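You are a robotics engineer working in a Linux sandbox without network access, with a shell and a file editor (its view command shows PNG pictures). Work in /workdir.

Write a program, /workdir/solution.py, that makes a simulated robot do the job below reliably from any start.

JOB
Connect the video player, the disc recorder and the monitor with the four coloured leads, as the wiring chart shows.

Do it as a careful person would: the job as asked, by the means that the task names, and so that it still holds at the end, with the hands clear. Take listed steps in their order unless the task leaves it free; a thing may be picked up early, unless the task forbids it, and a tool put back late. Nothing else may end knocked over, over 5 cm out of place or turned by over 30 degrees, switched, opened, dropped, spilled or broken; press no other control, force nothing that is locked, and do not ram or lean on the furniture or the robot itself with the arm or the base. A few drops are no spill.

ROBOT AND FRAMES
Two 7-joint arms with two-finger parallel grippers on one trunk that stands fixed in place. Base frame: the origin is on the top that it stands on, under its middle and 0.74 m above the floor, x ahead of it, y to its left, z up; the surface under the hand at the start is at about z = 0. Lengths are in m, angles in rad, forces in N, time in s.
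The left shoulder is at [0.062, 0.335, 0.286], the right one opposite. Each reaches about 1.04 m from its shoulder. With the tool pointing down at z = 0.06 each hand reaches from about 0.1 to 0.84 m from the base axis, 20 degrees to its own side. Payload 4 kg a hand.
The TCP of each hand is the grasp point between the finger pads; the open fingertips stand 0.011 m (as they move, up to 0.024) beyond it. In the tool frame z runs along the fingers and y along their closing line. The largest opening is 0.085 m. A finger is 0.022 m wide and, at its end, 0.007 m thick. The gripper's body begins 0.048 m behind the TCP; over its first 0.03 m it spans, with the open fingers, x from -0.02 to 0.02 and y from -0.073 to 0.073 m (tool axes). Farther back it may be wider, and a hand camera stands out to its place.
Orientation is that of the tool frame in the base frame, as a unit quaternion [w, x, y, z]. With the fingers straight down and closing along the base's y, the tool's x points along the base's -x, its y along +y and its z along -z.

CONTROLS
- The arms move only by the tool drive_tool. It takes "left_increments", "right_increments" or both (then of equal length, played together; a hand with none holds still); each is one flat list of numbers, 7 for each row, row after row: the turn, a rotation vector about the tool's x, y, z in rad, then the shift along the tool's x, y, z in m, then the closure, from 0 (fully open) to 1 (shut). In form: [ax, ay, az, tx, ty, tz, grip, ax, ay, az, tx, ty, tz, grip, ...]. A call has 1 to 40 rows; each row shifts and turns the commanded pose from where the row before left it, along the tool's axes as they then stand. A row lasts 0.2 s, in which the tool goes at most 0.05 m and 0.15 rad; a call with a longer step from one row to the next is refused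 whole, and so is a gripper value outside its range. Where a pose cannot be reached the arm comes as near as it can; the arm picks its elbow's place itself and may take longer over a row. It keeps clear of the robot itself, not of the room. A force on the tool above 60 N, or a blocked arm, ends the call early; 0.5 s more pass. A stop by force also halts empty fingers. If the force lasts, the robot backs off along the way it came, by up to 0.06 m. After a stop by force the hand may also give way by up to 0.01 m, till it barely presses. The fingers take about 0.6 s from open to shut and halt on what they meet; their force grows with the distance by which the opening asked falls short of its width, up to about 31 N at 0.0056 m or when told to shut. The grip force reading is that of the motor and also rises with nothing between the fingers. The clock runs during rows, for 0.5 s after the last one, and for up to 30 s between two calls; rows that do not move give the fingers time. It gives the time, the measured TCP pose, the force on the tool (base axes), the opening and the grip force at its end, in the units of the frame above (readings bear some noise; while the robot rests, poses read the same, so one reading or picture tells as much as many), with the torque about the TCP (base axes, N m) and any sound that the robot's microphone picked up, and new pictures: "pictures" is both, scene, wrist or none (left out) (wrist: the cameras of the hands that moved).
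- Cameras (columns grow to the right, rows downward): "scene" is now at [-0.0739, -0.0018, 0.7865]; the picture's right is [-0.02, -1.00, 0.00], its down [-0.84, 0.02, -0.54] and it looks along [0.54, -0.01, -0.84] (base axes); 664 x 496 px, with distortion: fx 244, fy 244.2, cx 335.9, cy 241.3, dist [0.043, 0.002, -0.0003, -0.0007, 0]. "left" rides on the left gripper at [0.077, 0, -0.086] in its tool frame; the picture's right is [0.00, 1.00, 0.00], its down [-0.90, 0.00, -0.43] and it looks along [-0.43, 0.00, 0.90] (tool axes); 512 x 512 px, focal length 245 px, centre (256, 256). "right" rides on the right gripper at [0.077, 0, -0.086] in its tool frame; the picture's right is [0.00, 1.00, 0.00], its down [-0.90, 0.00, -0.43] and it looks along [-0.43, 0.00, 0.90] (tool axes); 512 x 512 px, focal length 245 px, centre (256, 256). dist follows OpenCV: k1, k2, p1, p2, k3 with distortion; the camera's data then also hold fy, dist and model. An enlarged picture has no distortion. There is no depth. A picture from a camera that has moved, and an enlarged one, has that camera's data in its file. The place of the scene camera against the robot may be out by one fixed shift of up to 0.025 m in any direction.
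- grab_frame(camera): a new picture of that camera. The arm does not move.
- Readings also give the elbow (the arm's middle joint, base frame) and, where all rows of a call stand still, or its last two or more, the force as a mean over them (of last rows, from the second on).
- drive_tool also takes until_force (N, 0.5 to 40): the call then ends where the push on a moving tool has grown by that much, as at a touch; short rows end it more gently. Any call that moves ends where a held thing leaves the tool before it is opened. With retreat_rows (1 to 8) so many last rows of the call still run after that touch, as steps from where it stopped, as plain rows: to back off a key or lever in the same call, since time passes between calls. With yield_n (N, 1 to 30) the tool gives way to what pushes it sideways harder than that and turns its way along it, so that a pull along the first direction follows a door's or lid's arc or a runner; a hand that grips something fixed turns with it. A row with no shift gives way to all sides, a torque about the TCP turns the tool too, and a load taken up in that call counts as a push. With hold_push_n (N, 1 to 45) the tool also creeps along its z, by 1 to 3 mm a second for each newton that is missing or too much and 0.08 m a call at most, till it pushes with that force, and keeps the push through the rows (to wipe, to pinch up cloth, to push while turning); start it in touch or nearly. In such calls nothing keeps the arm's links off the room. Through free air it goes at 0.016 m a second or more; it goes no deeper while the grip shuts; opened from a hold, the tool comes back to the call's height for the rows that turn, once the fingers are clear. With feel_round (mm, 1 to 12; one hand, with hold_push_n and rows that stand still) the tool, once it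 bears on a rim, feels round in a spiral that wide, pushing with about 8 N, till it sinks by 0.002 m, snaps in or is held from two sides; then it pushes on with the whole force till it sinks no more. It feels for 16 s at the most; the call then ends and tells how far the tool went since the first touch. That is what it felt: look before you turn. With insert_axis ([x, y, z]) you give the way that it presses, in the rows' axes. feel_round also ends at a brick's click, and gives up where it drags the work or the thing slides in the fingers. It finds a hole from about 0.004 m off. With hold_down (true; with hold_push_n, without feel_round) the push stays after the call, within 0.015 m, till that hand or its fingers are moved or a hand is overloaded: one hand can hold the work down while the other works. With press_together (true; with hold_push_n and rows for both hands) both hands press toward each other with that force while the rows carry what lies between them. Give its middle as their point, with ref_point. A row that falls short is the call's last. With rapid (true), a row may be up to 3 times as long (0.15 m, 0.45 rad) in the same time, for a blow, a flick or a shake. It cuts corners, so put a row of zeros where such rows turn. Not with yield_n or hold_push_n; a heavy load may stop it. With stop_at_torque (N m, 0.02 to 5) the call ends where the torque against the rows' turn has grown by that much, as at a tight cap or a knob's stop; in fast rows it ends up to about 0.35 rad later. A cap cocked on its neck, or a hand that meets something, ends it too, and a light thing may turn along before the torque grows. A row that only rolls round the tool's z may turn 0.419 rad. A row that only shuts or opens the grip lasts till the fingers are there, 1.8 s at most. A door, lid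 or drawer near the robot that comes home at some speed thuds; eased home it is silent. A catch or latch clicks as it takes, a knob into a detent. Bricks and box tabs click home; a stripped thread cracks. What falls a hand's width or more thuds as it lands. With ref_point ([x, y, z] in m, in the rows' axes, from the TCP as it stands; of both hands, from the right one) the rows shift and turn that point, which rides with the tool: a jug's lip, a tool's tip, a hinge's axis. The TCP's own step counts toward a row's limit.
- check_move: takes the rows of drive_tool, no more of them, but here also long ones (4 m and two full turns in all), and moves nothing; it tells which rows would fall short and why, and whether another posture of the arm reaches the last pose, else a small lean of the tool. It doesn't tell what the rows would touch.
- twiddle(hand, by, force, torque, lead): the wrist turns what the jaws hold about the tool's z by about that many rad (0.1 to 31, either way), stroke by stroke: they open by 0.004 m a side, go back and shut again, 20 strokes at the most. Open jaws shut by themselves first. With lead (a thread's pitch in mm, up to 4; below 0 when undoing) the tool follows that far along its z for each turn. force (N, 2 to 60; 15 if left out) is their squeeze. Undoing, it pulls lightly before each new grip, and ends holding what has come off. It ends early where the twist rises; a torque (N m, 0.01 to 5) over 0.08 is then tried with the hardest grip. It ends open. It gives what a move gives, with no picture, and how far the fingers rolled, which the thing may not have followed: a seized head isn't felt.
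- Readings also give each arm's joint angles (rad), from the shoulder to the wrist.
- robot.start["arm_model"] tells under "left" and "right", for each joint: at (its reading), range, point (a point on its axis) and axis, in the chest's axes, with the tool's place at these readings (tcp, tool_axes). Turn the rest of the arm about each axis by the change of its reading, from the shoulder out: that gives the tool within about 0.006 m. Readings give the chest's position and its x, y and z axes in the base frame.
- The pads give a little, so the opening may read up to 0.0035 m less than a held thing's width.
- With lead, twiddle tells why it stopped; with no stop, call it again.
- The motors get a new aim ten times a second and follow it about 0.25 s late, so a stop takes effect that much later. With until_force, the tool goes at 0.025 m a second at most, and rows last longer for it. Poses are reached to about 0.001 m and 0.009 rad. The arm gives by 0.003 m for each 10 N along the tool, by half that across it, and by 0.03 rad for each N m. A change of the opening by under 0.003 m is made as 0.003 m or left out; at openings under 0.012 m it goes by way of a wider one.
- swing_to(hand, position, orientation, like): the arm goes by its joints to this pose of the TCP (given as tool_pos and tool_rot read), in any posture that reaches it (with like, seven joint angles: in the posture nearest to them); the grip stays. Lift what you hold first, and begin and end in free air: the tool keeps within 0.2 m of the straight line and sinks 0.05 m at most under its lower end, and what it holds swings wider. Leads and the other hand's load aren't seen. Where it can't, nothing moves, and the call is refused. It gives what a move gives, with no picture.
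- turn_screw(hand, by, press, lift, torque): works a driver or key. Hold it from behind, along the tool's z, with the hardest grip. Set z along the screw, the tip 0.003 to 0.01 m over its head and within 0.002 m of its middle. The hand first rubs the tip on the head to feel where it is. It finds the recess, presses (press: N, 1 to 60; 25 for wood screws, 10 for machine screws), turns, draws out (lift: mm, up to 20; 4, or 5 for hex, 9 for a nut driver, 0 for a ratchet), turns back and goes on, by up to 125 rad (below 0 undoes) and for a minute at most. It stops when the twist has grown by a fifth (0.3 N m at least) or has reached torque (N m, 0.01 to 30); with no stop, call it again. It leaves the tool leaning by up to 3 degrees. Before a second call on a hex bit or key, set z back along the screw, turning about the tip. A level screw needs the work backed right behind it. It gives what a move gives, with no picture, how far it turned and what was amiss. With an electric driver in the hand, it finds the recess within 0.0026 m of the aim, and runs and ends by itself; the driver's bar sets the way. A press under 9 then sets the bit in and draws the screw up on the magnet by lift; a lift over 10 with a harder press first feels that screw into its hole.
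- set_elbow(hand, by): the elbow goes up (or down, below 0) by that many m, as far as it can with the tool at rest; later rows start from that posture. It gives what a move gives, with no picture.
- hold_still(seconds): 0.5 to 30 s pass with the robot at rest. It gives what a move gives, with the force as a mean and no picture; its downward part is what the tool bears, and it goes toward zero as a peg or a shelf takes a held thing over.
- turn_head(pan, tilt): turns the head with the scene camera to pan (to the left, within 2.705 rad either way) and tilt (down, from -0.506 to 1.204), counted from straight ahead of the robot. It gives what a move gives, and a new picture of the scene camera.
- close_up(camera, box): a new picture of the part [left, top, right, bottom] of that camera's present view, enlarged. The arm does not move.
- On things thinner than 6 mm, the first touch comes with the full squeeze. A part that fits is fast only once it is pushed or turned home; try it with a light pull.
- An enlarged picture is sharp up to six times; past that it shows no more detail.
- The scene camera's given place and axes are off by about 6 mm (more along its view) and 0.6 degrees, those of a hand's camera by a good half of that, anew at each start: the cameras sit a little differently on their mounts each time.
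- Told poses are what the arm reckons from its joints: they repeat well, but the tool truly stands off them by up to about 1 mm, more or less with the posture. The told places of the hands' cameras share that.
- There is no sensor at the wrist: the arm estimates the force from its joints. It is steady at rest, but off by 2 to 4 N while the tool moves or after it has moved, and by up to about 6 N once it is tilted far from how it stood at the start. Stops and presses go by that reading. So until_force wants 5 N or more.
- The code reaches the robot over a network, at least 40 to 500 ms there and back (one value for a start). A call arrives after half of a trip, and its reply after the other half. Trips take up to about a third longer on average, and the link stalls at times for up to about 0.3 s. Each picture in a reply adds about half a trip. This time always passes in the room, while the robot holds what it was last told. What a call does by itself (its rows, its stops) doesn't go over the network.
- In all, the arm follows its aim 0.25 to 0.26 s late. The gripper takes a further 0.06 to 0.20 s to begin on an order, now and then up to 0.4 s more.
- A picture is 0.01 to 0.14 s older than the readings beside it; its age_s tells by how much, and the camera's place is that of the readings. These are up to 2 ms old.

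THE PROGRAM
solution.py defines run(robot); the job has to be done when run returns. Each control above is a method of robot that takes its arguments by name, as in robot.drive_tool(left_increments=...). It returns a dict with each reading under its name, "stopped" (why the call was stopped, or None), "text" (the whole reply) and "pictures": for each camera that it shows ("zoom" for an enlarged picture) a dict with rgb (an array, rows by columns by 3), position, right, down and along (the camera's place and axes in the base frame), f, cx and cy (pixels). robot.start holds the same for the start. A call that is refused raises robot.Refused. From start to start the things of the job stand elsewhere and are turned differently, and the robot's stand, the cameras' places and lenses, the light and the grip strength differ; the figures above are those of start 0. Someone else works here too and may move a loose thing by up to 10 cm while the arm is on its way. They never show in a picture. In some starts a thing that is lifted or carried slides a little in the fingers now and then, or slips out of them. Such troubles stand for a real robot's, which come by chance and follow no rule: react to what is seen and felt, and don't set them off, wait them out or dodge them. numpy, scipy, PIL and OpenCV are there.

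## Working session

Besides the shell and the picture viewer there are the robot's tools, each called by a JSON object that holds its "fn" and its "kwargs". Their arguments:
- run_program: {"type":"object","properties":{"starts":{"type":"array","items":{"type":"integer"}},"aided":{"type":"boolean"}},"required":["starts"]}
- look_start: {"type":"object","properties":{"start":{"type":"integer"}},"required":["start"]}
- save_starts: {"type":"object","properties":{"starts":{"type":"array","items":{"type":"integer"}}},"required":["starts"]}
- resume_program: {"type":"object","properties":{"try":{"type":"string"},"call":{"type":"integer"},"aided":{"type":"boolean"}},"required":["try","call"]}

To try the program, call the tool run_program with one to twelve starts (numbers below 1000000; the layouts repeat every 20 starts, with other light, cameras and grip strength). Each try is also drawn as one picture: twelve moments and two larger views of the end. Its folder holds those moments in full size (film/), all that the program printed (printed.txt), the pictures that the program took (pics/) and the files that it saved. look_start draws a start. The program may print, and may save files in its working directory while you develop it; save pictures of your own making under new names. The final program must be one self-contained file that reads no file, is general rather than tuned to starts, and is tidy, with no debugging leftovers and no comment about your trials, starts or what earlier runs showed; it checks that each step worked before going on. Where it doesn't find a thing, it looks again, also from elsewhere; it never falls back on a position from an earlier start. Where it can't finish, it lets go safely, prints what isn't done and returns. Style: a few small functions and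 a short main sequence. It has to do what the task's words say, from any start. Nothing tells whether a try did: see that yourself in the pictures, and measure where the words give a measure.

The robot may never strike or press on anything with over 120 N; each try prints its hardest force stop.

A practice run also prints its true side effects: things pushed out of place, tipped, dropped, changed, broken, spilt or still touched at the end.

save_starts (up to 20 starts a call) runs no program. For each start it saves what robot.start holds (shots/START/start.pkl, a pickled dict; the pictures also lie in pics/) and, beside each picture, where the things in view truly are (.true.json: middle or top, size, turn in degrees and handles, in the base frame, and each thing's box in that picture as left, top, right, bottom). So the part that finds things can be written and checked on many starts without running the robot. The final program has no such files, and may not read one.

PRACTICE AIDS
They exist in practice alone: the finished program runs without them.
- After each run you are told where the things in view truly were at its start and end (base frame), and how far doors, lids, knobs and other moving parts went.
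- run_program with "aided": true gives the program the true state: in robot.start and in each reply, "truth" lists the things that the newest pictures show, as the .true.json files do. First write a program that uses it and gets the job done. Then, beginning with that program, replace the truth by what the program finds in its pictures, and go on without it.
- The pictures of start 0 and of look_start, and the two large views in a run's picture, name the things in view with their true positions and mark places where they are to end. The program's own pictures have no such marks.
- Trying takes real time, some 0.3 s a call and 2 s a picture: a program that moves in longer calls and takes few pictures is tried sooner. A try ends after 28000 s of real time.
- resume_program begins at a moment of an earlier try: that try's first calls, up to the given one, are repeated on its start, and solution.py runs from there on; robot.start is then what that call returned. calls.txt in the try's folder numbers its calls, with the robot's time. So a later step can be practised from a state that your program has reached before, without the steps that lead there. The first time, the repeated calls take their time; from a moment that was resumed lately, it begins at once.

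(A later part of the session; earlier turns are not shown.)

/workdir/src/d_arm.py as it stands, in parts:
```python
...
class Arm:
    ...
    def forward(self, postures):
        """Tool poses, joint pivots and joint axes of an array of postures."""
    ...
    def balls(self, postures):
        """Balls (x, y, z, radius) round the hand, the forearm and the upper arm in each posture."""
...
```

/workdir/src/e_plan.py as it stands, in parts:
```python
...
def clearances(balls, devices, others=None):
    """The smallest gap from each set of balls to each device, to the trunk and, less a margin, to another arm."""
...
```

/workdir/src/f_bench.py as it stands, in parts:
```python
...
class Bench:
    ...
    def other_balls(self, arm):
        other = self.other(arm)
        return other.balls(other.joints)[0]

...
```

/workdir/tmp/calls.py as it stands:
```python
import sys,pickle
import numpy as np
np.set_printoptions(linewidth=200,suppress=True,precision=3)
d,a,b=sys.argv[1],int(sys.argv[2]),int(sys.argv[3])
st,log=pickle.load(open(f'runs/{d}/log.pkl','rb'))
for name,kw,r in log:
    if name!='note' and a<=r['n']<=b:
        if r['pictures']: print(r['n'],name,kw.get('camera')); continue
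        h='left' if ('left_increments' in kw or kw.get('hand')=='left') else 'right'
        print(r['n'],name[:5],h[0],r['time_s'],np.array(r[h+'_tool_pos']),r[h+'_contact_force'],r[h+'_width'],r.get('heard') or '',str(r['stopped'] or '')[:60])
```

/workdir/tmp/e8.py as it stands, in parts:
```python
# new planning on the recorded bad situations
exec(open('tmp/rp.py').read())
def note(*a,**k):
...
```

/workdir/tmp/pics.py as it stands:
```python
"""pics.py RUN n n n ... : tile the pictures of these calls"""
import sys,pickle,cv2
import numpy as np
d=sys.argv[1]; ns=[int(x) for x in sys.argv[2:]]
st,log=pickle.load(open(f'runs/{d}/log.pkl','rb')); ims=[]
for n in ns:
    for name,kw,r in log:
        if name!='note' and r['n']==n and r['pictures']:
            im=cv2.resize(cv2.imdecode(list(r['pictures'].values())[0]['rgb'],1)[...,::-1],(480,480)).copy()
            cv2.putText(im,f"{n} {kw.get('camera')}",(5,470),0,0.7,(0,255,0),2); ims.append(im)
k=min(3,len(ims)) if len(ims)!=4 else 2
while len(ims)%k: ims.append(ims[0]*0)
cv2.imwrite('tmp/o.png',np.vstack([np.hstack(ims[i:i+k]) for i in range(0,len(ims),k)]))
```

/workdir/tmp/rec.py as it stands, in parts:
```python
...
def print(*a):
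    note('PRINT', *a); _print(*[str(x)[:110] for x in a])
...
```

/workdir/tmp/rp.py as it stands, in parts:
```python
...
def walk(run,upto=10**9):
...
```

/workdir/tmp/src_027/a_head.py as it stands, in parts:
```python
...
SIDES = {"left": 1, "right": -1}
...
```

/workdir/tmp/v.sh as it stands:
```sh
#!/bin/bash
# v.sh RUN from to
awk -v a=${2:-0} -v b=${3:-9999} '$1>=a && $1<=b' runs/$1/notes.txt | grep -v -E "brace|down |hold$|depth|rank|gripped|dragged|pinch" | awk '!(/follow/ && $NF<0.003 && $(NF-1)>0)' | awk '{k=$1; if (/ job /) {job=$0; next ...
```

{"fn": "run_program", "kwargs": {"starts": [40,49,50,45,31,34,36,37,38,39,53,55]}}

```text
start 40: the program ran to its end; ended at 517 s after 270 calls; force stops 0; side effects: none; picture: runs/028_start40/film.png
truly, at the start (base frame, m): yellow lead middle [0.397, 0.128, 0.003]; yellow plug middle [0.379, 0.35, 0.006], turned 5.0 degrees; yellow plug middle [0.427, -0.092, 0.006], turned -169.0 degrees; white lead middle [0.407, -0.052, 0.004]; white plug middle [0.433, 0.152, 0.006], turned -162.0 degrees; white plug middle [0.356, -0.264, 0.006], turned 1.0 degrees; red lead middle [0.369, -0.023, 0.003]; red plug middle [0.372, 0.196, 0.006], turned -16.0 degrees; red plug middle [0.414, -0.24, 0.006], turned -169.0 degrees; blue lead middle [0.24, -0.124, 0.003]; blue plug middle [0.215, 0.098, 0.006], turned 7.0 degrees; blue plug middle [0.261, -0.346, 0.006], turned -175.0 degrees; video monitor middle [0.585, -0.344, 0.117], turned -89.0 degrees; video player middle [0.585, 0.27, 0.05], turned -90.0 degrees; disc recorder middle [0.585, -0.075, 0.055], turned -90.0 degrees
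truly, at the end (base frame, m): yellow lead middle [0.378, 0.096, 0.025]; yellow plug middle [0.463, 0.23, 0.042], turned -89.0 degrees; yellow plug middle [0.468, 0.032, 0.042], turned -92.0 degrees; white lead middle [0.386, 0.038, 0.018]; white plug middle [0.463, 0.18, 0.042], turned 90.0 degrees; white plug middle [0.467, -0.018, 0.042], turned -90.0 degrees; red lead middle [0.373, 0.008, 0.016]; red plug middle [0.463, 0.13, 0.042], turned 90.0 degrees; red plug middle [0.466, -0.068, 0.042], turned -89.0 degrees; blue lead middle [0.371, -0.16, 0.018]; blue plug middle [0.465, -0.133, 0.042], turned -90.0 degrees; blue plug middle [0.462, -0.275, 0.042], turned -92.0 degrees; video monitor middle [0.585, -0.344, 0.117], turned -89.0 degrees; video player middle [0.585, 0.27, 0.05], turned -90.0 degrees

start 49: the program ran to its end; ended at 665 s after 338 calls; force stops 0; side effects: none; picture: runs/028_start49/film.png
truly, at the start (base frame, m): yellow lead middle [0.365, 0.193, 0.003]; yellow plug middle [0.386, 0.415, 0.006], turned -5.0 degrees; yellow plug middle [0.341, -0.028, 0.006], turned 174.0 degrees; white lead middle [0.289, 0.211, 0.003]; white plug middle [0.288, 0.434, 0.006], turned 0.0 degrees; white plug middle [0.286, -0.012, 0.006], turned 179.0 degrees; red lead middle [0.168, 0.047, 0.003]; red plug middle [0.208, 0.265, 0.006], turned -6.0 degrees; red plug middle [0.121, -0.171, 0.006], turned 168.0 degrees; blue lead middle [0.165, 0.174, 0.003]; blue plug middle [0.146, 0.395, 0.006], turned 5.0 degrees; blue plug middle [0.184, -0.048, 0.006], turned -172.0 degrees; disc recorder middle [0.526, 0.017, 0.055], turned -92.0 degrees; video monitor middle [0.509, -0.257, 0.117], turned -98.0 degrees; video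 player middle [0.535, 0.37, 0.05], turned -90.0 degrees
truly, at the end (base frame, m): yellow lead middle [0.311, 0.2, 0.02]; yellow plug middle [0.413, 0.33, 0.042], turned 89.0 degrees; yellow plug middle [0.407, 0.125, 0.042], turned 93.0 degrees; white lead middle [0.3, 0.181, 0.019]; white plug middle [0.413, 0.28, 0.042], turned -88.0 degrees; white plug middle [0.406, 0.076, 0.042], turned 101.0 degrees; red lead middle [0.306, 0.132, 0.031]; red plug middle [0.413, 0.23, 0.042], turned -89.0 degrees; red plug middle [0.404, 0.026, 0.042], turned -93.0 degrees; blue lead middle [0.286, -0.098, 0.021]; blue plug middle [0.402, -0.039, 0.042], turned 88.0 degrees; blue plug middle [0.399, -0.17, 0.042], turned 82.0 degrees; video monitor middle [0.51, -0.257, 0.117], turned -98.0 degrees; video player middle [0.535, 0.37, 0.05], turned -90.0 degrees
Setback: the blue plug did not click into the monitor
Setback: there is no room for the fingers at the blue plug

start 50: the program ran to its end; ended at 454 s after 255 calls; force stops 0; side effects: none; picture: runs/028_start50/film.png
truly, at the start (base frame, m): yellow lead middle [0.391, 0.114, 0.003]; yellow plug middle [0.37, 0.336, 0.006], turned 4.0 degrees; yellow plug middle [0.41, -0.108, 0.006], turned -175.0 degrees; white lead middle [0.401, 0.005, 0.003]; white plug middle [0.425, 0.227, 0.006], turned -6.0 degrees; white plug middle [0.372, -0.216, 0.006], turned 172.0 degrees; red lead middle [0.26, 0.054, 0.003]; red plug middle [0.223, 0.274, 0.006], turned 10.0 degrees; red plug middle [0.293, -0.166, 0.006], turned -172.0 degrees; blue lead middle [0.193, -0.161, 0.003]; blue plug middle [0.189, 0.062, 0.006], turned 1.0 degrees; blue plug middle [0.192, -0.384, 0.006],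 turned 180.0 degrees; video monitor middle [0.571, -0.353, 0.117], turned -96.0 degrees; video player middle [0.587, 0.266, 0.05], turned -89.0 degrees; disc recorder middle [0.567, -0.083, 0.055], turned -89.0 degrees
truly, at the end (base frame, m): yellow lead middle [0.345, 0.124, 0.021]; yellow plug middle [0.465, 0.223, 0.042], turned 90.0 degrees; yellow plug middle [0.443, 0.02, 0.042], turned 105.0 degrees; white lead middle [0.35, 0.088, 0.021]; white plug middle [0.466, 0.174, 0.042], turned -87.0 degrees; white plug middle [0.444, -0.031, 0.042], turned -90.0 degrees; red lead middle [0.346, 0.025, 0.023]; red plug middle [0.467, 0.124, 0.042], turned 86.0 degrees; red plug middle [0.445, -0.08, 0.042], turned -90.0 degrees; blue lead middle [0.333, -0.212, 0.022]; blue plug middle [0.446, -0.145, 0.042], turned -89.0 degrees; blue plug middle [0.457, -0.27, 0.042], turned -98.0 degrees; video monitor middle [0.571, -0.353, 0.117], turned -96.0 degrees; video player middle [0.587, 0.266, 0.05], turned -89.0 degrees

start 45: the program ran to its end; ended at 519 s after 269 calls; force stops 0; side effects: none; picture: runs/028_start45/film.png
truly, at the start (base frame, m): yellow lead middle [0.409, 0.029, 0.003]; yellow plug middle [0.393, 0.252, 0.006], turned 4.0 degrees; yellow plug middle [0.42, -0.194, 0.006], turned -177.0 degrees; white lead middle [0.369, 0.11, 0.003]; white plug middle [0.367, 0.333, 0.006], turned 0.0 degrees; white plug middle [0.366, -0.113, 0.006], turned 179.0 degrees; red lead middle [0.337, -0.055, 0.003]; red plug middle [0.299, 0.164, 0.006], turned 10.0 degrees; red plug middle [0.372, -0.276, 0.006], turned -172.0 degrees; blue lead middle [0.213, 0.093, 0.003]; blue plug middle [0.206, 0.316, 0.006],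 turned 2.0 degrees; blue plug middle [0.217, -0.13, 0.006], turned -179.0 degrees; video player middle [0.559, 0.279, 0.05], turned -87.0 degrees; disc recorder middle [0.585, -0.075, 0.055], turned -90.0 degrees; video monitor middle [0.584, -0.339, 0.117], turned -90.0 degrees
truly, at the end (base frame, m): yellow lead middle [0.375, 0.081, 0.035]; yellow plug middle [0.44, 0.232, 0.042], turned -85.0 degrees; yellow plug middle [0.463, 0.03, 0.042], turned -89.0 degrees; white lead middle [0.342, 0.076, 0.022]; white plug middle [0.442, 0.182, 0.042], turned -60.0 degrees; white plug middle [0.463, -0.02, 0.042], turned -92.0 degrees; red lead middle [0.344, 0.022, 0.02]; red plug middle [0.445, 0.132, 0.042], turned -86.0 degrees; red plug middle [0.463, -0.07, 0.042], turned -97.0 degrees; blue lead middle [0.393, -0.134, 0.04]; blue plug middle [0.463, -0.135, 0.042], turned -89.0 degrees; blue plug middle [0.464, -0.267, 0.042], turned 89.0 degrees; video monitor middle [0.585, -0.338, 0.117], turned -91.0 degrees; video player middle [0.559, 0.279, 0.05], turned -87.0 degrees

start 31: the program ran to its end; ended at 487 s after 270 calls; force stops 0; side effects: none; picture: runs/028_start31/film.png
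truly, at the start (base frame, m): yellow lead middle [0.406, 0.099, 0.003]; yellow plug middle [0.403, 0.322, 0.006], turned 1.0 degrees; yellow plug middle [0.405, -0.124, 0.006], turned 180.0 degrees; white lead middle [0.33, 0.041, 0.003]; white plug middle [0.359, 0.262, 0.006], turned -7.0 degrees; white plug middle [0.297, -0.179, 0.006], turned 171.0 degrees; red lead middle [0.287, 0.148, 0.003]; red plug middle [0.296, 0.371, 0.006], turned -2.0 degrees; red plug middle [0.273, -0.074, 0.006], turned 173.0 degrees; blue lead middle [0.27, -0.073, 0.003]; blue plug middle [0.254, 0.149, 0.006], turned 4.0 degrees; blue plug middle [0.281, -0.296, 0.006], turned -177.0 degrees; video player middle [0.553, 0.272, 0.05], turned -86.0 degrees; disc recorder middle [0.563, -0.073, 0.055], turned -89.0 degrees; video monitor middle [0.507, -0.375, 0.117], turned -120.0 degrees
truly, at the end (base frame, m): yellow lead middle [0.332, 0.102, 0.024]; yellow plug middle [0.434, 0.224, 0.042], turned -85.0 degrees; yellow plug middle [0.439, 0.03, 0.042], turned -89.0 degrees; white lead middle [0.335, 0.058, 0.023]; white plug middle [0.437, 0.174, 0.042], turned 93.0 degrees; white plug middle [0.44, -0.02, 0.042], turned -90.0 degrees; red lead middle [0.329, 0.026, 0.021]; red plug middle [0.441, 0.124, 0.042], turned 91.0 degrees; red plug middle [0.441, -0.07, 0.042], turned -90.0 degrees; blue lead middle [0.356, -0.126, 0.022]; blue plug middle [0.443, -0.135, 0.042], turned -89.0 degrees; blue plug middle [0.435, -0.253, 0.042], turned -121.0 degrees; video monitor middle [0.507, -0.375, 0.117], turned -120.0 degrees; video player middle [0.553, 0.272, 0.05], turned -86.0 degrees

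start 34: the program ran to its end; ended at 724 s after 335 calls; force stops 0; side effects: none; picture: runs/028_start34/film.png
truly, at the start (base frame, m): yellow lead middle [0.389, -0.024, 0.003]; yellow plug middle [0.398, 0.199, 0.006], turned -2.0 degrees; yellow plug middle [0.375, -0.247, 0.006], turned 176.0 degrees; white lead middle [0.276, -0.118, 0.003]; white plug middle [0.263, 0.105, 0.006], turned 4.0 degrees; white plug middle [0.286, -0.341, 0.006], turned -178.0 degrees; red lead middle [0.22, -0.039, 0.003]; red plug middle [0.263, 0.179, 0.006], turned -11.0 degrees; red plug middle [0.174, -0.258, 0.006], turned 167.0 degrees; blue lead middle [0.176, -0.125, 0.003]; blue plug middle [0.213, 0.095, 0.006], turned -10.0 degrees; blue plug middle [0.134, -0.344, 0.006], turned 169.0 degrees; disc recorder middle [0.584, -0.116, 0.055], turned -91.0 degrees; video player middle [0.584, 0.226, 0.05], turned -91.0 degrees; video monitor middle [0.558, -0.397, 0.117], turned -99.0 degrees
truly, at the end (base frame, m): yellow lead middle [0.363, 0.066, 0.018]; yellow plug middle [0.461, 0.188, 0.042], turned 87.0 degrees; yellow plug middle [0.465, -0.009, 0.042], turned -90.0 degrees; white lead middle [0.353, 0.043, 0.019]; white plug middle [0.46, 0.139, 0.042], turned 90.0 degrees; white plug middle [0.464, -0.059, 0.042], turned -95.0 degrees; red lead middle [0.36, 0.015, 0.021]; red plug middle [0.46, 0.089, 0.042], turned -91.0 degrees; red plug middle [0.463, -0.109, 0.042], turned 90.0 degrees; blue lead middle [0.338, -0.235, 0.021]; blue plug middle [0.462, -0.174, 0.042], turned -91.0 degrees; blue plug middle [0.448, -0.31, 0.042], turned 82.0 degrees; video monitor middle [0.558, -0.397, 0.117], turned -99.0 degrees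; video player middle [0.584, 0.226, 0.05], turned -91.0 degrees
Setback: the red plug is not where it was
Setback: there is no room for the fingers at the white plug
Setback: the red plug is not where it was
Setback: there is no room for the fingers at the blue plug

start 36: the program ran to its end; ended at 459 s after 261 calls; force stops 0; side effects: none; picture: runs/028_start36/film.png
truly, at the start (base frame, m): yellow lead middle [0.415, 0.016, 0.003]; yellow plug middle [0.412, 0.239, 0.006], turned 1.0 degrees; yellow plug middle [0.413, -0.207, 0.006], turned 180.0 degrees; white lead middle [0.326, -0.013, 0.003]; white plug middle [0.337, 0.21, 0.006], turned -3.0 degrees; white plug middle [0.31, -0.235, 0.006], turned 176.0 degrees; red lead middle [0.285, 0.027, 0.003]; red plug middle [0.29, 0.25, 0.006], turned -1.0 degrees; red plug middle [0.276, -0.196, 0.006], turned 177.0 degrees; blue lead middle [0.221, -0.101, 0.003]; blue plug middle [0.235, 0.121, 0.006], turned -4.0 degrees; blue plug middle [0.203, -0.323, 0.006], turned 175.0 degrees; video player middle [0.552, 0.214, 0.05], turned -91.0 degrees; disc recorder middle [0.579, -0.128, 0.055], turned -92.0 degrees; video monitor middle [0.547, -0.388, 0.117], turned -90.0 degrees
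truly, at the end (base frame, m): yellow lead middle [0.334, 0.064, 0.025]; yellow plug middle [0.429, 0.175, 0.042], turned -92.0 degrees; yellow plug middle [0.461, -0.019, 0.042], turned -92.0 degrees; white lead middle [0.333, 0.033, 0.022]; white plug middle [0.428, 0.126, 0.042], turned -90.0 degrees; white plug middle [0.459, -0.069, 0.042], turned -94.0 degrees; red lead middle [0.331, -0.026, 0.022]; red plug middle [0.428, 0.076, 0.042], turned -89.0 degrees; red plug middle [0.458, -0.119, 0.042], turned 98.0 degrees; blue lead middle [0.325, -0.244, 0.021]; blue plug middle [0.455, -0.184, 0.042], turned -89.0 degrees; blue plug middle [0.427, -0.317, 0.042], turned 93.0 degrees; video monitor middle [0.549, -0.388, 0.117], turned -91.0 degrees; video player middle [0.552, 0.214, 0.05], turned -91.0 degrees
Setback: the red plug is not where it was

start 37: the program ran to its end; ended at 574 s after 267 calls; force stops 0; side effects: none; picture: runs/028_start37/film.png
truly, at the start (base frame, m): yellow lead middle [0.366, 0.158, 0.004]; yellow plug middle [0.351, 0.38, 0.006], turned 180.0 degrees; yellow plug middle [0.385, -0.064, 0.006], turned 3.0 degrees; white lead middle [0.357, 0.069, 0.003]; white plug middle [0.37, 0.29, 0.006], turned 0.0 degrees; white plug middle [0.339, -0.153, 0.006], turned 176.0 degrees; red lead middle [0.269, 0.025, 0.008]; red plug middle [0.262, 0.248, 0.006], turned 2.0 degrees; red plug middle [0.258, -0.199, 0.006], turned 179.0 degrees; blue lead middle [0.264, -0.086, 0.003]; blue plug middle [0.229, 0.131, 0.006], turned 0.0 degrees; blue plug middle [0.325, -0.298, 0.006], turned -169.0 degrees; video player middle [0.552, 0.315, 0.05], turned -94.0 degrees; disc recorder middle [0.585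, -0.025, 0.055], turned -90.0 degrees; video monitor middle [0.568, -0.302, 0.117], turned -101.0 degrees
truly, at the end (base frame, m): yellow lead middle [0.338, 0.171, 0.02]; yellow plug middle [0.427, 0.283, 0.042], turned 85.0 degrees; yellow plug middle [0.463, 0.08, 0.042], turned 98.0 degrees; white lead middle [0.336, 0.132, 0.023]; white plug middle [0.424, 0.234, 0.042], turned -94.0 degrees; white plug middle [0.463, 0.03, 0.042], turned -93.0 degrees; red lead middle [0.332, 0.076, 0.027]; red plug middle [0.42, 0.184, 0.042], turned -94.0 degrees; red plug middle [0.463, -0.02, 0.042], turned -90.0 degrees; blue lead middle [0.346, -0.144, 0.021]; blue plug middle [0.463, -0.085, 0.042], turned 86.0 degrees; blue plug middle [0.464, -0.209, 0.042], turned 79.0 degrees; video monitor middle [0.569, -0.302, 0.117], turned -102.0 degrees; video player middle [0.552, 0.315, 0.05], turned -94.0 degrees
Setback: there is no room for the fingers at the white plug

start 38: the program ran to its end; ended at 708 s after 382 calls; force stops 0; side effects: none; picture: runs/028_start38/film.png
truly, at the start (base frame, m): yellow lead middle [0.404, 0.099, 0.003]; yellow plug middle [0.419, 0.321, 0.006], turned -5.0 degrees; yellow plug middle [0.414, -0.123, 0.006], turned -169.0 degrees; white lead middle [0.368, -0.056, 0.003]; white plug middle [0.367, 0.167, 0.006], turned 0.0 degrees; white plug middle [0.365, -0.279, 0.006], turned 179.0 degrees; red lead middle [0.255, -0.051, 0.004]; red plug middle [0.216, 0.161, 0.006], turned 27.0 degrees; red plug middle [0.244, -0.272, 0.006], turned -167.0 degrees; blue lead middle [0.25, -0.161, 0.003]; blue plug middle [0.191, 0.053, 0.006], turned 16.0 degrees; blue plug middle [0.351, -0.356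, 0.006], turned -143.0 degrees; disc recorder middle [0.569, -0.116, 0.055], turned -87.0 degrees; video monitor middle [0.549, -0.402, 0.117], turned -93.0 degrees; video player middle [0.578, 0.225, 0.05], turned -88.0 degrees
truly, at the end (base frame, m): yellow lead middle [0.345, 0.096, 0.038]; yellow plug middle [0.441, -0.018, 0.042], turned 94.0 degrees; yellow plug middle [0.457, 0.181, 0.042], turned 92.0 degrees; white lead middle [0.341, 0.031, 0.02]; white plug middle [0.459, 0.131, 0.042], turned -86.0 degrees; white plug middle [0.444, -0.068, 0.042], turned -88.0 degrees; red lead middle [0.342, -0.019, 0.022]; red plug middle [0.461, 0.081, 0.042], turned -85.0 degrees; red plug middle [0.447, -0.118, 0.042], turned -89.0 degrees; blue lead middle [0.324, -0.253, 0.021]; blue plug middle [0.45, -0.182, 0.042], turned -70.0 degrees; blue plug middle [0.431, -0.326, 0.042], turned 88.0 degrees; video monitor middle [0.55, -0.402, 0.117], turned -93.0 degrees; video player middle [0.578, 0.225, 0.05], turned -88.0 degrees
Setback: the red plug is not where it was
Setback: the right hand does not hold what it should
Setback: the yellow plug is not where it was
Setback: there is no room for the fingers at the yellow plug
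Setback: the yellow plug is not where it was

start 39: the program ran to its end; ended at 524 s after 281 calls; force stops 0; side effects: none; picture: runs/028_start39/film.png
truly, at the start (base frame, m): yellow lead middle [0.403, 0.127, 0.003]; yellow plug middle [0.412, 0.35, 0.006], turned -2.0 degrees; yellow plug middle [0.39, -0.095, 0.006], turned 177.0 degrees; white lead middle [0.357, 0.215, 0.003]; white plug middle [0.364, 0.437, 0.006], turned -2.0 degrees; white plug middle [0.345, -0.008, 0.006], turned 177.0 degrees; red lead middle [0.247, -0.005, 0.003]; red plug middle [0.233, 0.217, 0.006], turned 4.0 degrees; red plug middle [0.257, -0.228, 0.006], turned -178.0 degrees; blue lead middle [0.325, -0.029, 0.003]; blue plug middle [0.307, 0.193, 0.006], turned 5.0 degrees; blue plug middle [0.339, -0.251, 0.006], turned -177.0 degrees; disc recorder middle [0.585, -0.025, 0.055], turned -90.0 degrees; video monitor middle [0.539, -0.304, 0.117], turned -101.0 degrees; video player middle [0.582, 0.322, 0.05], turned -88.0 degrees
truly, at the end (base frame, m): yellow lead middle [0.353, 0.163, 0.024]; yellow plug middle [0.461, 0.279, 0.042], turned -87.0 degrees; yellow plug middle [0.463, 0.08, 0.042], turned -90.0 degrees; white lead middle [0.352, 0.133, 0.02]; white plug middle [0.463, 0.229, 0.042], turned 90.0 degrees; white plug middle [0.463, 0.03, 0.042], turned -98.0 degrees; red lead middle [0.357, 0.096, 0.02]; red plug middle [0.464, 0.179, 0.042], turned 90.0 degrees; red plug middle [0.463, -0.02, 0.042], turned -94.0 degrees; blue lead middle [0.332, -0.136, 0.021]; blue plug middle [0.463, -0.085, 0.042], turned -85.0 degrees; blue plug middle [0.434, -0.212, 0.042], turned 80.0 degrees; video monitor middle [0.54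, -0.305, 0.117], turned -101.0 degrees; video player middle [0.582, 0.322, 0.05], turned -88.0 degrees
Setback: there is no room for the fingers at the blue plug

start 53: the program ran to its end; ended at 1297 s after 532 calls; force stops 1, the hardest at 70 N; side effects: none; picture: runs/028_start53/film.png
truly, at the start (base frame, m): yellow lead middle [0.302, 0.054, 0.003]; yellow plug middle [0.292, 0.277, 0.006], turned 3.0 degrees; yellow plug middle [0.307, -0.169, 0.006], turned -179.0 degrees; white lead middle [0.253, 0.059, 0.003]; white plug middle [0.237, 0.281, 0.006], turned 4.0 degrees; white plug middle [0.266, -0.164, 0.006], turned -177.0 degrees; red lead middle [0.155, -0.004, 0.003]; red plug middle [0.118, 0.216, 0.006], turned 11.0 degrees; red plug middle [0.189, -0.224, 0.006], turned -172.0 degrees; blue lead middle [0.14, -0.211, 0.003]; blue plug middle [0.158, 0.011, 0.006], turned -174.0 degrees; blue plug middle [0.119, -0.433, 0.006], turned 172.0 degrees; video monitor middle [0.426, -0.453, 0.117], turned -96.0 degrees; disc recorder middle [0.468, -0.18, 0.055], turned -90.0 degrees; video player middle [0.459, 0.177, 0.05], turned -82.0 degrees; leaflet middle [0.734, -0.1, 0.133], turned 90.0 degrees
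truly, at the end (base frame, m): yellow lead middle [0.234, 0.019, 0.021]; yellow plug middle [0.344, 0.12, 0.042], turned -74.0 degrees; yellow plug middle [0.351, -0.064, 0.042], turned -94.0 degrees; white lead middle [0.237, -0.022, 0.023]; white plug middle [0.352, 0.07, 0.042], turned 94.0 degrees; white plug middle [0.349, -0.114, 0.042], turned -93.0 degrees; red lead middle [0.239, -0.074, 0.022]; red plug middle [0.359, 0.021, 0.042], turned -79.0 degrees; red plug middle [0.348, -0.164, 0.042], turned -93.0 degrees; blue lead middle [0.206, -0.294, 0.033]; blue plug middle [0.27, -0.195, 0.006], turned 153.0 degrees; blue plug middle [0.343, -0.342, 0.042], turned 74.0 degrees; video monitor middle [0.442, -0.443, 0.117], turned -106.0 degrees; video player middle [0.459, 0.177, 0.05], turned -82.0 degrees; disc recorder middle [0.469, -0.172, 0.055], turned -92.0 degrees
Setback: there is no room for the fingers at the blue plug
Setback: there is no room for the fingers at the blue plug
Setback: the blue plug did not click into the monitor
Setback: the blue plug is not where it was
Setback: the right arm was stopped on its way
Setback: the left hand does not hold what it should
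Not done: the blue plug is not in the recorder.

start 55: the program ran to its end; ended at 539 s after 274 calls; force stops 0; side effects: none; picture: runs/028_start55/film.png
truly, at the start (base frame, m): yellow lead middle [0.354, -0.072, 0.003]; yellow plug middle [0.386, 0.149, 0.006], turned -10.0 degrees; yellow plug middle [0.307, -0.29, 0.006], turned 163.0 degrees; white lead middle [0.331, 0.014, 0.003]; white plug middle [0.348, 0.236, 0.006], turned -3.0 degrees; white plug middle [0.294, -0.206, 0.006], turned 167.0 degrees; red lead middle [0.242, -0.096, 0.003]; red plug middle [0.281, 0.123, 0.006], turned -13.0 degrees; red plug middle [0.181, -0.308, 0.006], turned 156.0 degrees; blue lead middle [0.205, -0.173, 0.003]; blue plug middle [0.213, 0.047, 0.006], turned -15.0 degrees; blue plug middle [0.203, -0.392, 0.006], turned 168.0 degrees; disc recorder middle [0.561, -0.18, 0.055], turned -93.0 degrees; video monitor middle [0.585, -0.445, 0.117], turned -90.0 degrees; video player middle [0.563, 0.172, 0.05], turned -91.0 degrees
truly, at the end (base frame, m): yellow lead middle [0.332, 0.027, 0.026]; yellow plug middle [0.44, 0.135, 0.042], turned -91.0 degrees; yellow plug middle [0.445, -0.068, 0.042], turned -95.0 degrees; white lead middle [0.33, -0.013, 0.022]; white plug middle [0.439, 0.085, 0.042], turned -90.0 degrees; white plug middle [0.442, -0.118, 0.042], turned -94.0 degrees; red lead middle [0.328, -0.065, 0.022]; red plug middle [0.438, 0.035, 0.042], turned -89.0 degrees; red plug middle [0.439, -0.168, 0.042], turned -98.0 degrees; blue lead middle [0.388, -0.252, 0.026]; blue plug middle [0.436, -0.233, 0.042], turned -93.0 degrees; blue plug middle [0.463, -0.375, 0.042], turned -90.0 degrees; disc recorder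 middle [0.561, -0.18, 0.055], turned -93.0 degrees; video player middle [0.563, 0.172, 0.05], turned -91.0 degrees; video monitor middle [0.585, -0.445, 0.117], turned -90.0 degrees
```

```bash
cd /workdir; cp solution.py tmp/sol_028.py; bash tmp/v.sh 028_start53 20 600 135 | grep -v -E "standoff|hover|push snap|follow" | sed 's/  */ /g'
```

```text
 21 t= 37.8 job white player right -0.137 0.450 0.250 [0.237 0.278] 92 0.900
 31 t= 66.4 [refused] swing_to it found no way there; nothing moved
 50 t=105.7 drag yellow right -0.854 plug [0.292 0.274] 92 at [0.290 0.265] 60 0.350 [-0.0600 -0.0300] 0.0000
 67 t=144.8 job yellow player right -1.637 0.200 0.0000 [0.234 0.257] 69 0.700
 95 t=204.0 job red player right -1.047 0.330 0.0000 [0.117 0.214] 97 1.000
 122 t=256.1 job yellow recorder right -2.075 0.200 0.0000 [0.315 -0.170] -45 0.400
 148 t=304.7 job white recorder left -2.420 0.200 0.0000 [0.273 -0.169] -45 0.500
 174 t=357.5 job red recorder left -1.963 0.200 0.0000 [0.186 -0.214] -62 0.700
 200 t=410.4 job blue monitor left 1.886 0.330 -0.700 [0.225 -0.317] -100 1.000
 200 t=410.4 stuck blue monitor [0.138 -0.439 0.0060] -91
 200 t=410.4 job blue recorder left -0.827 0.200 -0.250 [0.178 0.0085] 92 1.000
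 202 t=443.9 PRINT Setback: there is no room for the fingers at the blue plug
 214 t=465.0 job blue monitor left 1.883 0.330 -0.700 [0.225 -0.317] -100 1.000
 214 t=465.0 stuck blue monitor [0.138 -0.439 0.0060] -91
 214 t=465.0 drag blue left 0.0362 plug [0.178 -0.0005] 97 at [0.157 -0.127] -90 0.150 [0.0000 -0.120] 0.0000
 228 t=521.0 drag blue right 2.391 plug [0.126 -0.551] -102 at [0.126 -0.548] 75 0.350 [0.0600 0.0900] 0.0000
 243 t=565.5 job blue monitor left 3.607 0.330 -0.700 [0.197 -0.426] -95 1.100
 243 t=565.5 stuck blue monitor [0.178 -0.476 0.0060] -142
 243 t=565.5 job blue recorder left -0.394 0.200 -0.250 [0.177 -0.115] 86 1.100
 246 t=606.0 PRINT Setback: there is no room for the fingers at the blue plug
 258 t=629.4 drag blue left 3.365 plug [0.178 -0.476] -142 at [0.185 -0.469] -120 0.350 [0.0300 0.120] 0.0000
 280 t=713.8 job blue monitor left 3.178 0.330 -0.700 [0.208 -0.359] -137 1.600
 301 t=768.3 push None [0.0092 0.0002 0.0008] [-8.930 3.690 3.750]
 307 t=781.1 push None None None
 309 t=791.9 push None None None
 315 t=802.9 [refused] swing_to it found no way there; nothing moved
 321 t=819.9 PRINT Setback: the blue plug did not click into the monitor
 335 t=848.3 job blue monitor left 3.071 0.330 -0.700 [0.192 -0.376] -137 1.500
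 348 t=881.2 [refused] swing_to it found no way there; nothing moved
 350 t=884.9 [refused] swing_to it found no way there; nothing moved
 366 t=919.5 [swing_to] stopped (left hand): the arm was blocked; the commanded pose is now the measured one | heard None
 370 t=930.3 check blue monitor [0.0049] [-0.0000]
 370 t=930.3 drag blue left 0.798 plug [0.176 -0.298] 40 at [0.169 -0.303] -135 0.350 [0.0600 0.0600] 0.700
 388 t=981.4 check blue monitor [0.0003] [-0.0000]
 388 t=981.4 job blue recorder left 2.525 0.450 -0.500 [0.147 -0.379] -142 1.600
 394 t=1000.6 PRINT Setback: the blue plug is not where it was
 399 t=1014.8 check blue monitor [-0.0026] [-1.163]
 403 t=1020.6 check blue monitor [-0.0033] []
 407 t=1027.7 check blue monitor [0.0037] [-0.0000]
 407 t=1027.7 job blue recorder left -0.403 0.200 0.0000 [0.228 -0.227] 69 0.900
 420 t=1065.1 [swing_to] stopped (right hand): the force on the tool passed its limit at 70 N (the readings are from after the stop)
 427 t=1081.4 PRINT Setback: the right arm was stopped on its way
 431 t=1091.4 check blue monitor [0.0019] [-1.188]
 435 t=1097.0 check blue monitor [-0.0036] []
 439 t=1104.1 check blue monitor [0.0018] [-0.0000]
 439 t=1104.1 job blue recorder left 0.479 0.200 0.0000 [0.225 -0.226] 103 1.400
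 458 t=1154.3 push None [0.0063 -0.0002 0.0071] [-9.720 1.940 2.800]
 466 t=1163.7 PRINT Setback: the left hand does not hold what it should
 470 t=1171.6 check blue monitor [0.0098] [-1.297]
 474 t=1177.2 check blue monitor [-0.0017] []
 478 t=1184.6 check blue monitor [-0.0015] [-0.0000]
 480 t=1184.6 check blue monitor [0.0015] [-2.180]
 484 t=1194.4 check blue monitor [0.0044] [-0.0000]
 488 t=1200.1 check blue monitor [0.0027] []
 488 t=1200.1 drag blue left -0.561 plug [0.350 -0.176] 79 at [0.294 -0.267] -30 0.150 [-0.0600 -0.0300] 0.0000
 505 t=1238.9 check blue monitor [0.0018] [-0.0000]
 505 t=1238.9 drag blue left 0.287 plug [0.323 -0.241] 63 at [0.317 -0.247] 45 0.350 [-0.0600 0.0300] 0.0000
 522 t=1280.2 check blue monitor [-0.0004] [-0.0000]
 524 t=1280.2 check blue monitor [-0.0000] [-0.0000]
 528 t=1289.9 check blue monitor [0.0046] [-1.262]
 532 t=1295.7 check blue monitor [0.0032] []
 532 t=1295.7 PRINT Not done: the blue plug is not in the recorder.
 532 t=1295.7 END real 3289 s, cpu 224 s
```

View /workdir/runs/028_start53/film.png

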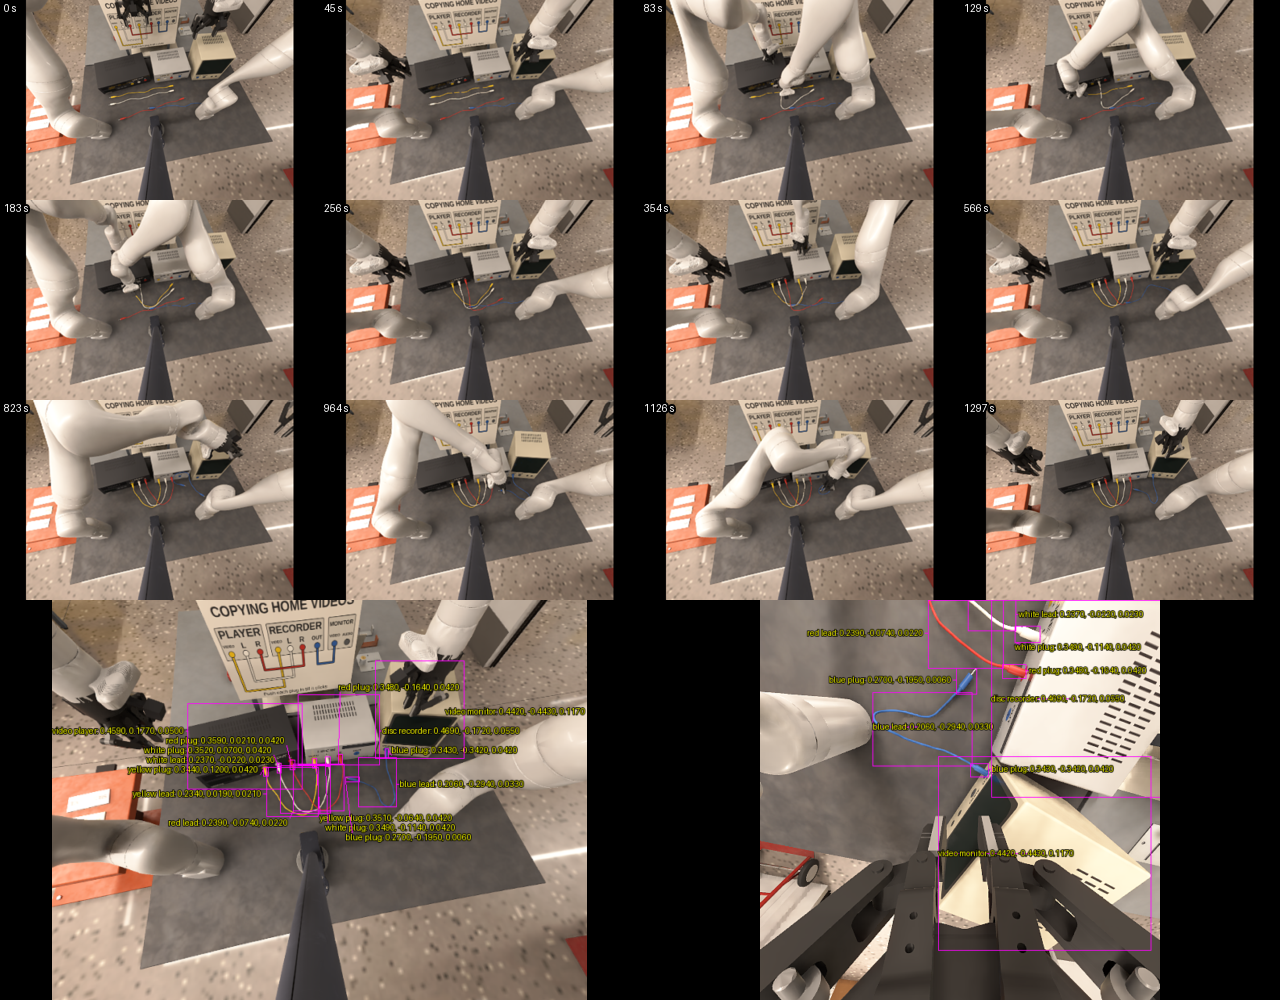

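```bash
cd /workdir && awk '$1>=280 && $1<=370' runs/028_start53/notes.txt | grep -v -E "rank|follow|hold$" | cut -c1-170 | sed 's/  */ /g'; python tmp/calls.py 028_start53 292 312;  python tmp/calls.py 028_start53 352 368
```

```text
 280 t=713.8 job blue monitor left 3.178 0.330 -0.700 [0.208 -0.359] -137 1.600
 286 t=732.8 hover [0.208 -0.357] -140 0.0500
 288 t=736.6 down [0.0005 -0.0002 -0.0001] [0.0000 1.400 1.600]
 289 t=738.0 gripped 0.0119
 297 t=760.8 brace [0.383 -0.378 0.258] [-0.0004 0.0003 0.0002] [-6.900 0.0000 23] None
 299 t=762.5 standoff 0.547 [0.0044 -0.0022 0.0000]
 301 t=768.3 push None [0.0092 0.0002 0.0008] [-8.930 3.690 3.750]
 301 t=768.3 depth -0.0067
 307 t=781.1 push None None None
 309 t=791.9 push None None None
 315 t=802.9 [refused] swing_to it found no way there; nothing moved
 321 t=819.9 PRINT Setback: the blue plug did not click into the monitor
 335 t=848.3 job blue monitor left 3.071 0.330 -0.700 [0.192 -0.376] -137 1.500
 341 t=867.2 hover [0.191 -0.375] -137 0.0500
 343 t=870.9 down [-0.0005 0.0010 0.0002] [0.100 -1.300 1.400]
 344 t=872.3 gripped 0.0119
 348 t=881.2 [refused] swing_to it found no way there; nothing moved
 350 t=884.9 [refused] swing_to it found no way there; nothing moved
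 356 t=899.8 brace [0.388 -0.381 0.258] [-0.0001 -0.0005 0.0001] [-6.100 -0.700 24] None
 358 t=901.5 standoff 0.377 [-0.0007 -0.0000 0.0000]
 360 t=909.7 push snap [0.0194 0.0002 0.0014] [-12 2.670 3.350]
 360 t=909.7 depth 0.0031
 366 t=919.5 [swing_to] stopped (left hand): the arm was blocked; the commanded pose is now the measured one | heard None
 370 t=930.3 check blue monitor [0.0049] [-0.0000]
 370 t=930.3 job blue recorder left 0.0449 0.200 0.0000 [0.230 -0.235] 85 1.200
 370 t=930.3 job blue recorder left -0.274 0.200 -0.250 [0.230 -0.205] 85 1.000
 370 t=930.3 job blue recorder left -2.009 0.200 0.0000 [0.298 -0.272] 4.893 0.200
 370 t=930.3 drag blue left 0.798 plug [0.176 -0.298] 40 at [0.169 -0.303] -135 0.350 [0.0600 0.0600] 0.700
292 swing l 746.0 [0.207 0.055 0.256] [-1.8, 1.1, 1.9] 0.0119  
293 swing l 750.8 [ 0.249 -0.35   0.108] [1.0, 0.6, 2.0] 0.0119  
294 close_up left
295 swing r 756.4 [ 0.384 -0.378  0.308] [1.3, -1.1, -0.5] 0.0223  
296 drive r 758.0 [ 0.383 -0.378  0.263] [-1.1, -1.1, 0.5] 0.0  
297 drive r 760.8 [ 0.383 -0.378  0.258] [-6.9, 0.0, 23.3] 0.0  
298 drive l 762.5 [ 0.28  -0.354  0.059] [0.0, -0.7, 2.4] 0.0119  
299 close_up left
300 drive l 764.8 [ 0.286 -0.356  0.057] [0.2, 1.7, 1.9] 0.0119  
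301 drive l 768.3 [ 0.297 -0.356  0.059] [-2.4, 0.3, 3.8] 0.0119  stopped in row 10 (left hand): it sank and bears again, or i
302 close_up left
303 drive l 769.9 [ 0.297 -0.356  0.058] [-2.4, 0.7, 3.2] 0.0223  
304 drive l 771.5 [ 0.27  -0.358  0.055] [0.8, 1.7, 1.7] 0.0223  
305 drive l 772.7 [ 0.27  -0.358  0.056] [-1.5, -0.1, 2.2] 0.0072  
306 close_up left
307 drive l 781.1 [ 0.272 -0.361  0.052] [-23.5, 8.5, 3.0] 0.0072  
308 drive l 783.9 [ 0.272 -0.358  0.054] [-3.0, -0.4, 2.9] 0.0072  
309 drive l 791.9 [ 0.277 -0.361  0.052] [-24.5, 10.4, 5.7] 0.0081  
310 drive l 794.7 [ 0.276 -0.359  0.054] [-1.8, 0.4, 2.3] 0.0081  
311 drive l 796.3 [ 0.246 -0.357  0.056] [-0.1, -1.0, 3.9] 0.002  
312 drive l 797.7 [ 0.249 -0.355  0.106] [-1.0, 0.1, 2.1] 0.002  
352 swing l 889.7 [ 0.253 -0.353  0.108] [-0.6, 1.5, 2.8] 0.0116  
353 close_up left
354 swing r 895.4 [ 0.388 -0.38   0.308] [0.0, -1.3, -0.1] 0.022  
355 drive r 897.0 [ 0.387 -0.381  0.263] [0.3, -0.7, 0.3] 0.0  
356 drive r 899.8 [ 0.388 -0.381  0.258] [-6.1, -0.7, 23.7] 0.0  
357 drive l 901.5 [ 0.283 -0.356  0.059] [-0.4, 0.7, 2.0] 0.0116  
358 close_up left
359 drive l 903.0 [ 0.286 -0.356  0.058] [0.4, 1.4, 1.9] 0.0116  
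360 drive l 909.7 [ 0.305 -0.356  0.059] [-1.7, 1.4, 3.4] 0.0116 snap stopped in row 10 (left hand): it sank and bears again, or i
361 close_up left
362 drive l 911.5 [ 0.305 -0.356  0.06 ] [-1.1, 2.1, 3.4] 0.0215  
363 drive l 913.2 [ 0.302 -0.324  0.128] [-1.8, 0.9, 2.9] 0.0215  
364 drive r 914.6 [ 0.387 -0.381  0.308] [1.8, -1.7, -0.5] 0.022  
365 swing l 917.4 [ 0.545 -0.123  0.331] [-1.5, 0.7, 1.0] 0.0215  
366 swing l 919.5 [0.569 0.122 0.423] [-2.2, -13.3, 0.1] 0.0223  stopped (left hand): the arm was blocked; the commanded pose
367 swing r 924.3 [ 0.255 -0.269  0.343] [0.3, -1.2, -0.4] 0.022  
368 swing l 930.3 [0.255 0.27  0.342] [0.2, 2.0, 3.0] 0.0215  
```

```bash
cd /workdir && python tmp/pics.py 028_start53 200 279 280 299 302 306 335 361 370
```

```text
(no output)
```

View /workdir/tmp/o.png

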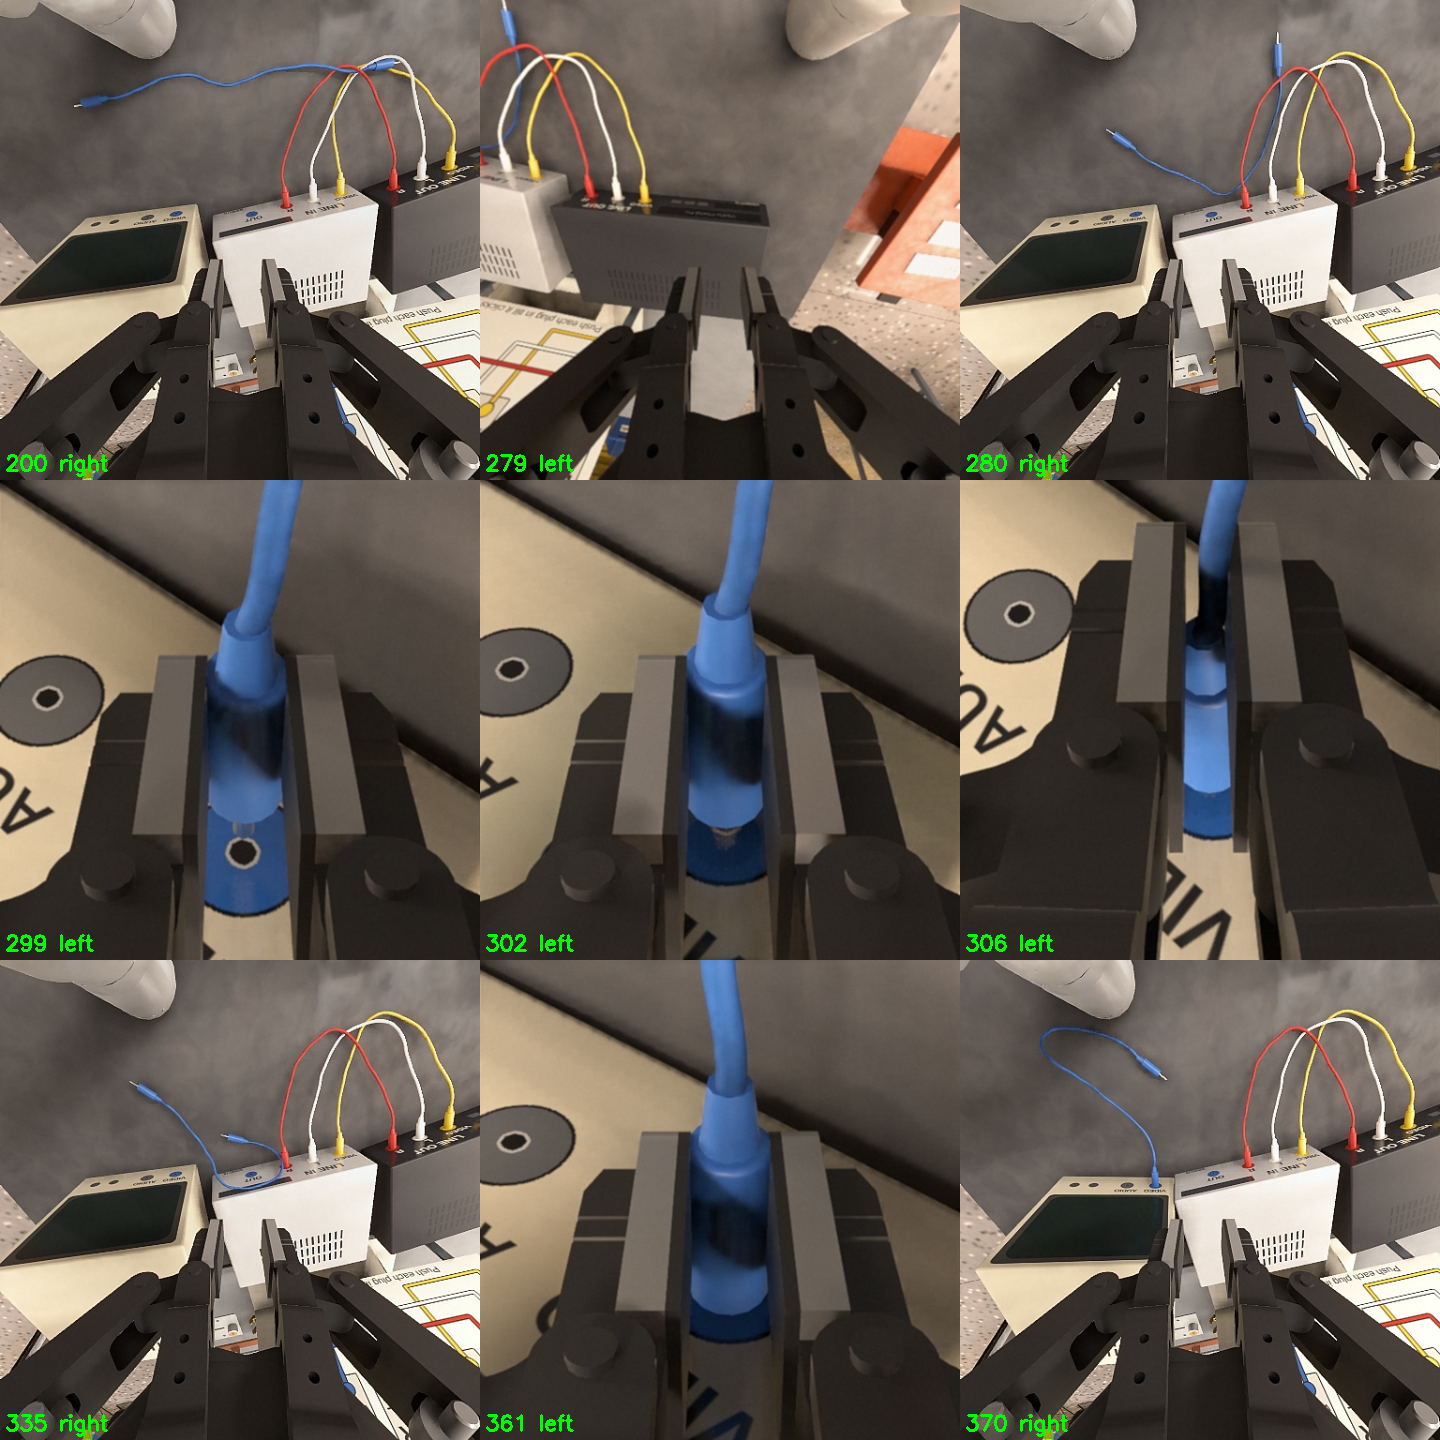

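```bash
cd /workdir && cat > tmp/e9.py <<'EOF'
exec(open('tmp/rp.py').read())
np.set_printoptions(precision=2)
run=sys.argv[1]; ns=range(int(sys.argv[2]),int(sys.argv[3])+1); prev=None
for b,name,kw,r in walk(run,ns[-1]):
    if name=='note': continue
    if name=='swing_to' and b.n in ns:
        arm=b.arms[list(SIDES).index(kw['hand'])]; q0=prev[kw['hand']]; q1=np.array(kw['like'])
        print(b.n,kw['hand'],'dt %.1f'%(r['time_s']-t0),'from',q0,'like',q1,'got',arm.joints, 'dq %.2f'%np.abs(q1-q0).max())
        Q=np.linspace(q0,q1,11); B=arm.balls(Q); C=clearances(B,b.devices,b.other_balls(arm))
        for nme,c in zip(list(b.devices)+['trunk','other'],C):
            if c.min()<0.05: print('    ',nme,(c*1000).round().astype(int))
        print('     tcp',arm.forward(Q[::2])[0].p.round(2).tolist())
    prev={a.name:a.joints for a in b.arms}; t0=r['time_s']
EOF
python tmp/e9.py 028_start53 365 368; python tmp/e9.py 028_start53 345 352 | grep -v tcp;  python tmp/e9.py 028_start53 419 420; grep -E "^36[3-6]|^ *36[3-6]" runs/028_start53/calls.txt | cut -c1-200
```

```text
363 924.3 s swing_to
364 930.3 s swing_to
365 930.6 s grab_frame
366 931.1 s grab_frameTraceback (most recent call last):
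  File "/workdir/tmp/e9.py", line 13, in <module>
    prev={a.name:a.joints for a in b.arms}; t0=r['time_s']
                                               ~^^^^^^^^^^
KeyError: 'time_s'
Traceback (most recent call last):
  File "/workdir/tmp/e9.py", line 13, in <module>
    prev={a.name:a.joints for a in b.arms}; t0=r['time_s']
                                               ~^^^^^^^^^^
KeyError: 'time_s'
Traceback (most recent call last):
  File "/workdir/tmp/e9.py", line 13, in <module>
    prev={a.name:a.joints for a in b.arms}; t0=r['time_s']
                                               ~^^^^^^^^^^
KeyError: 'time_s'
```

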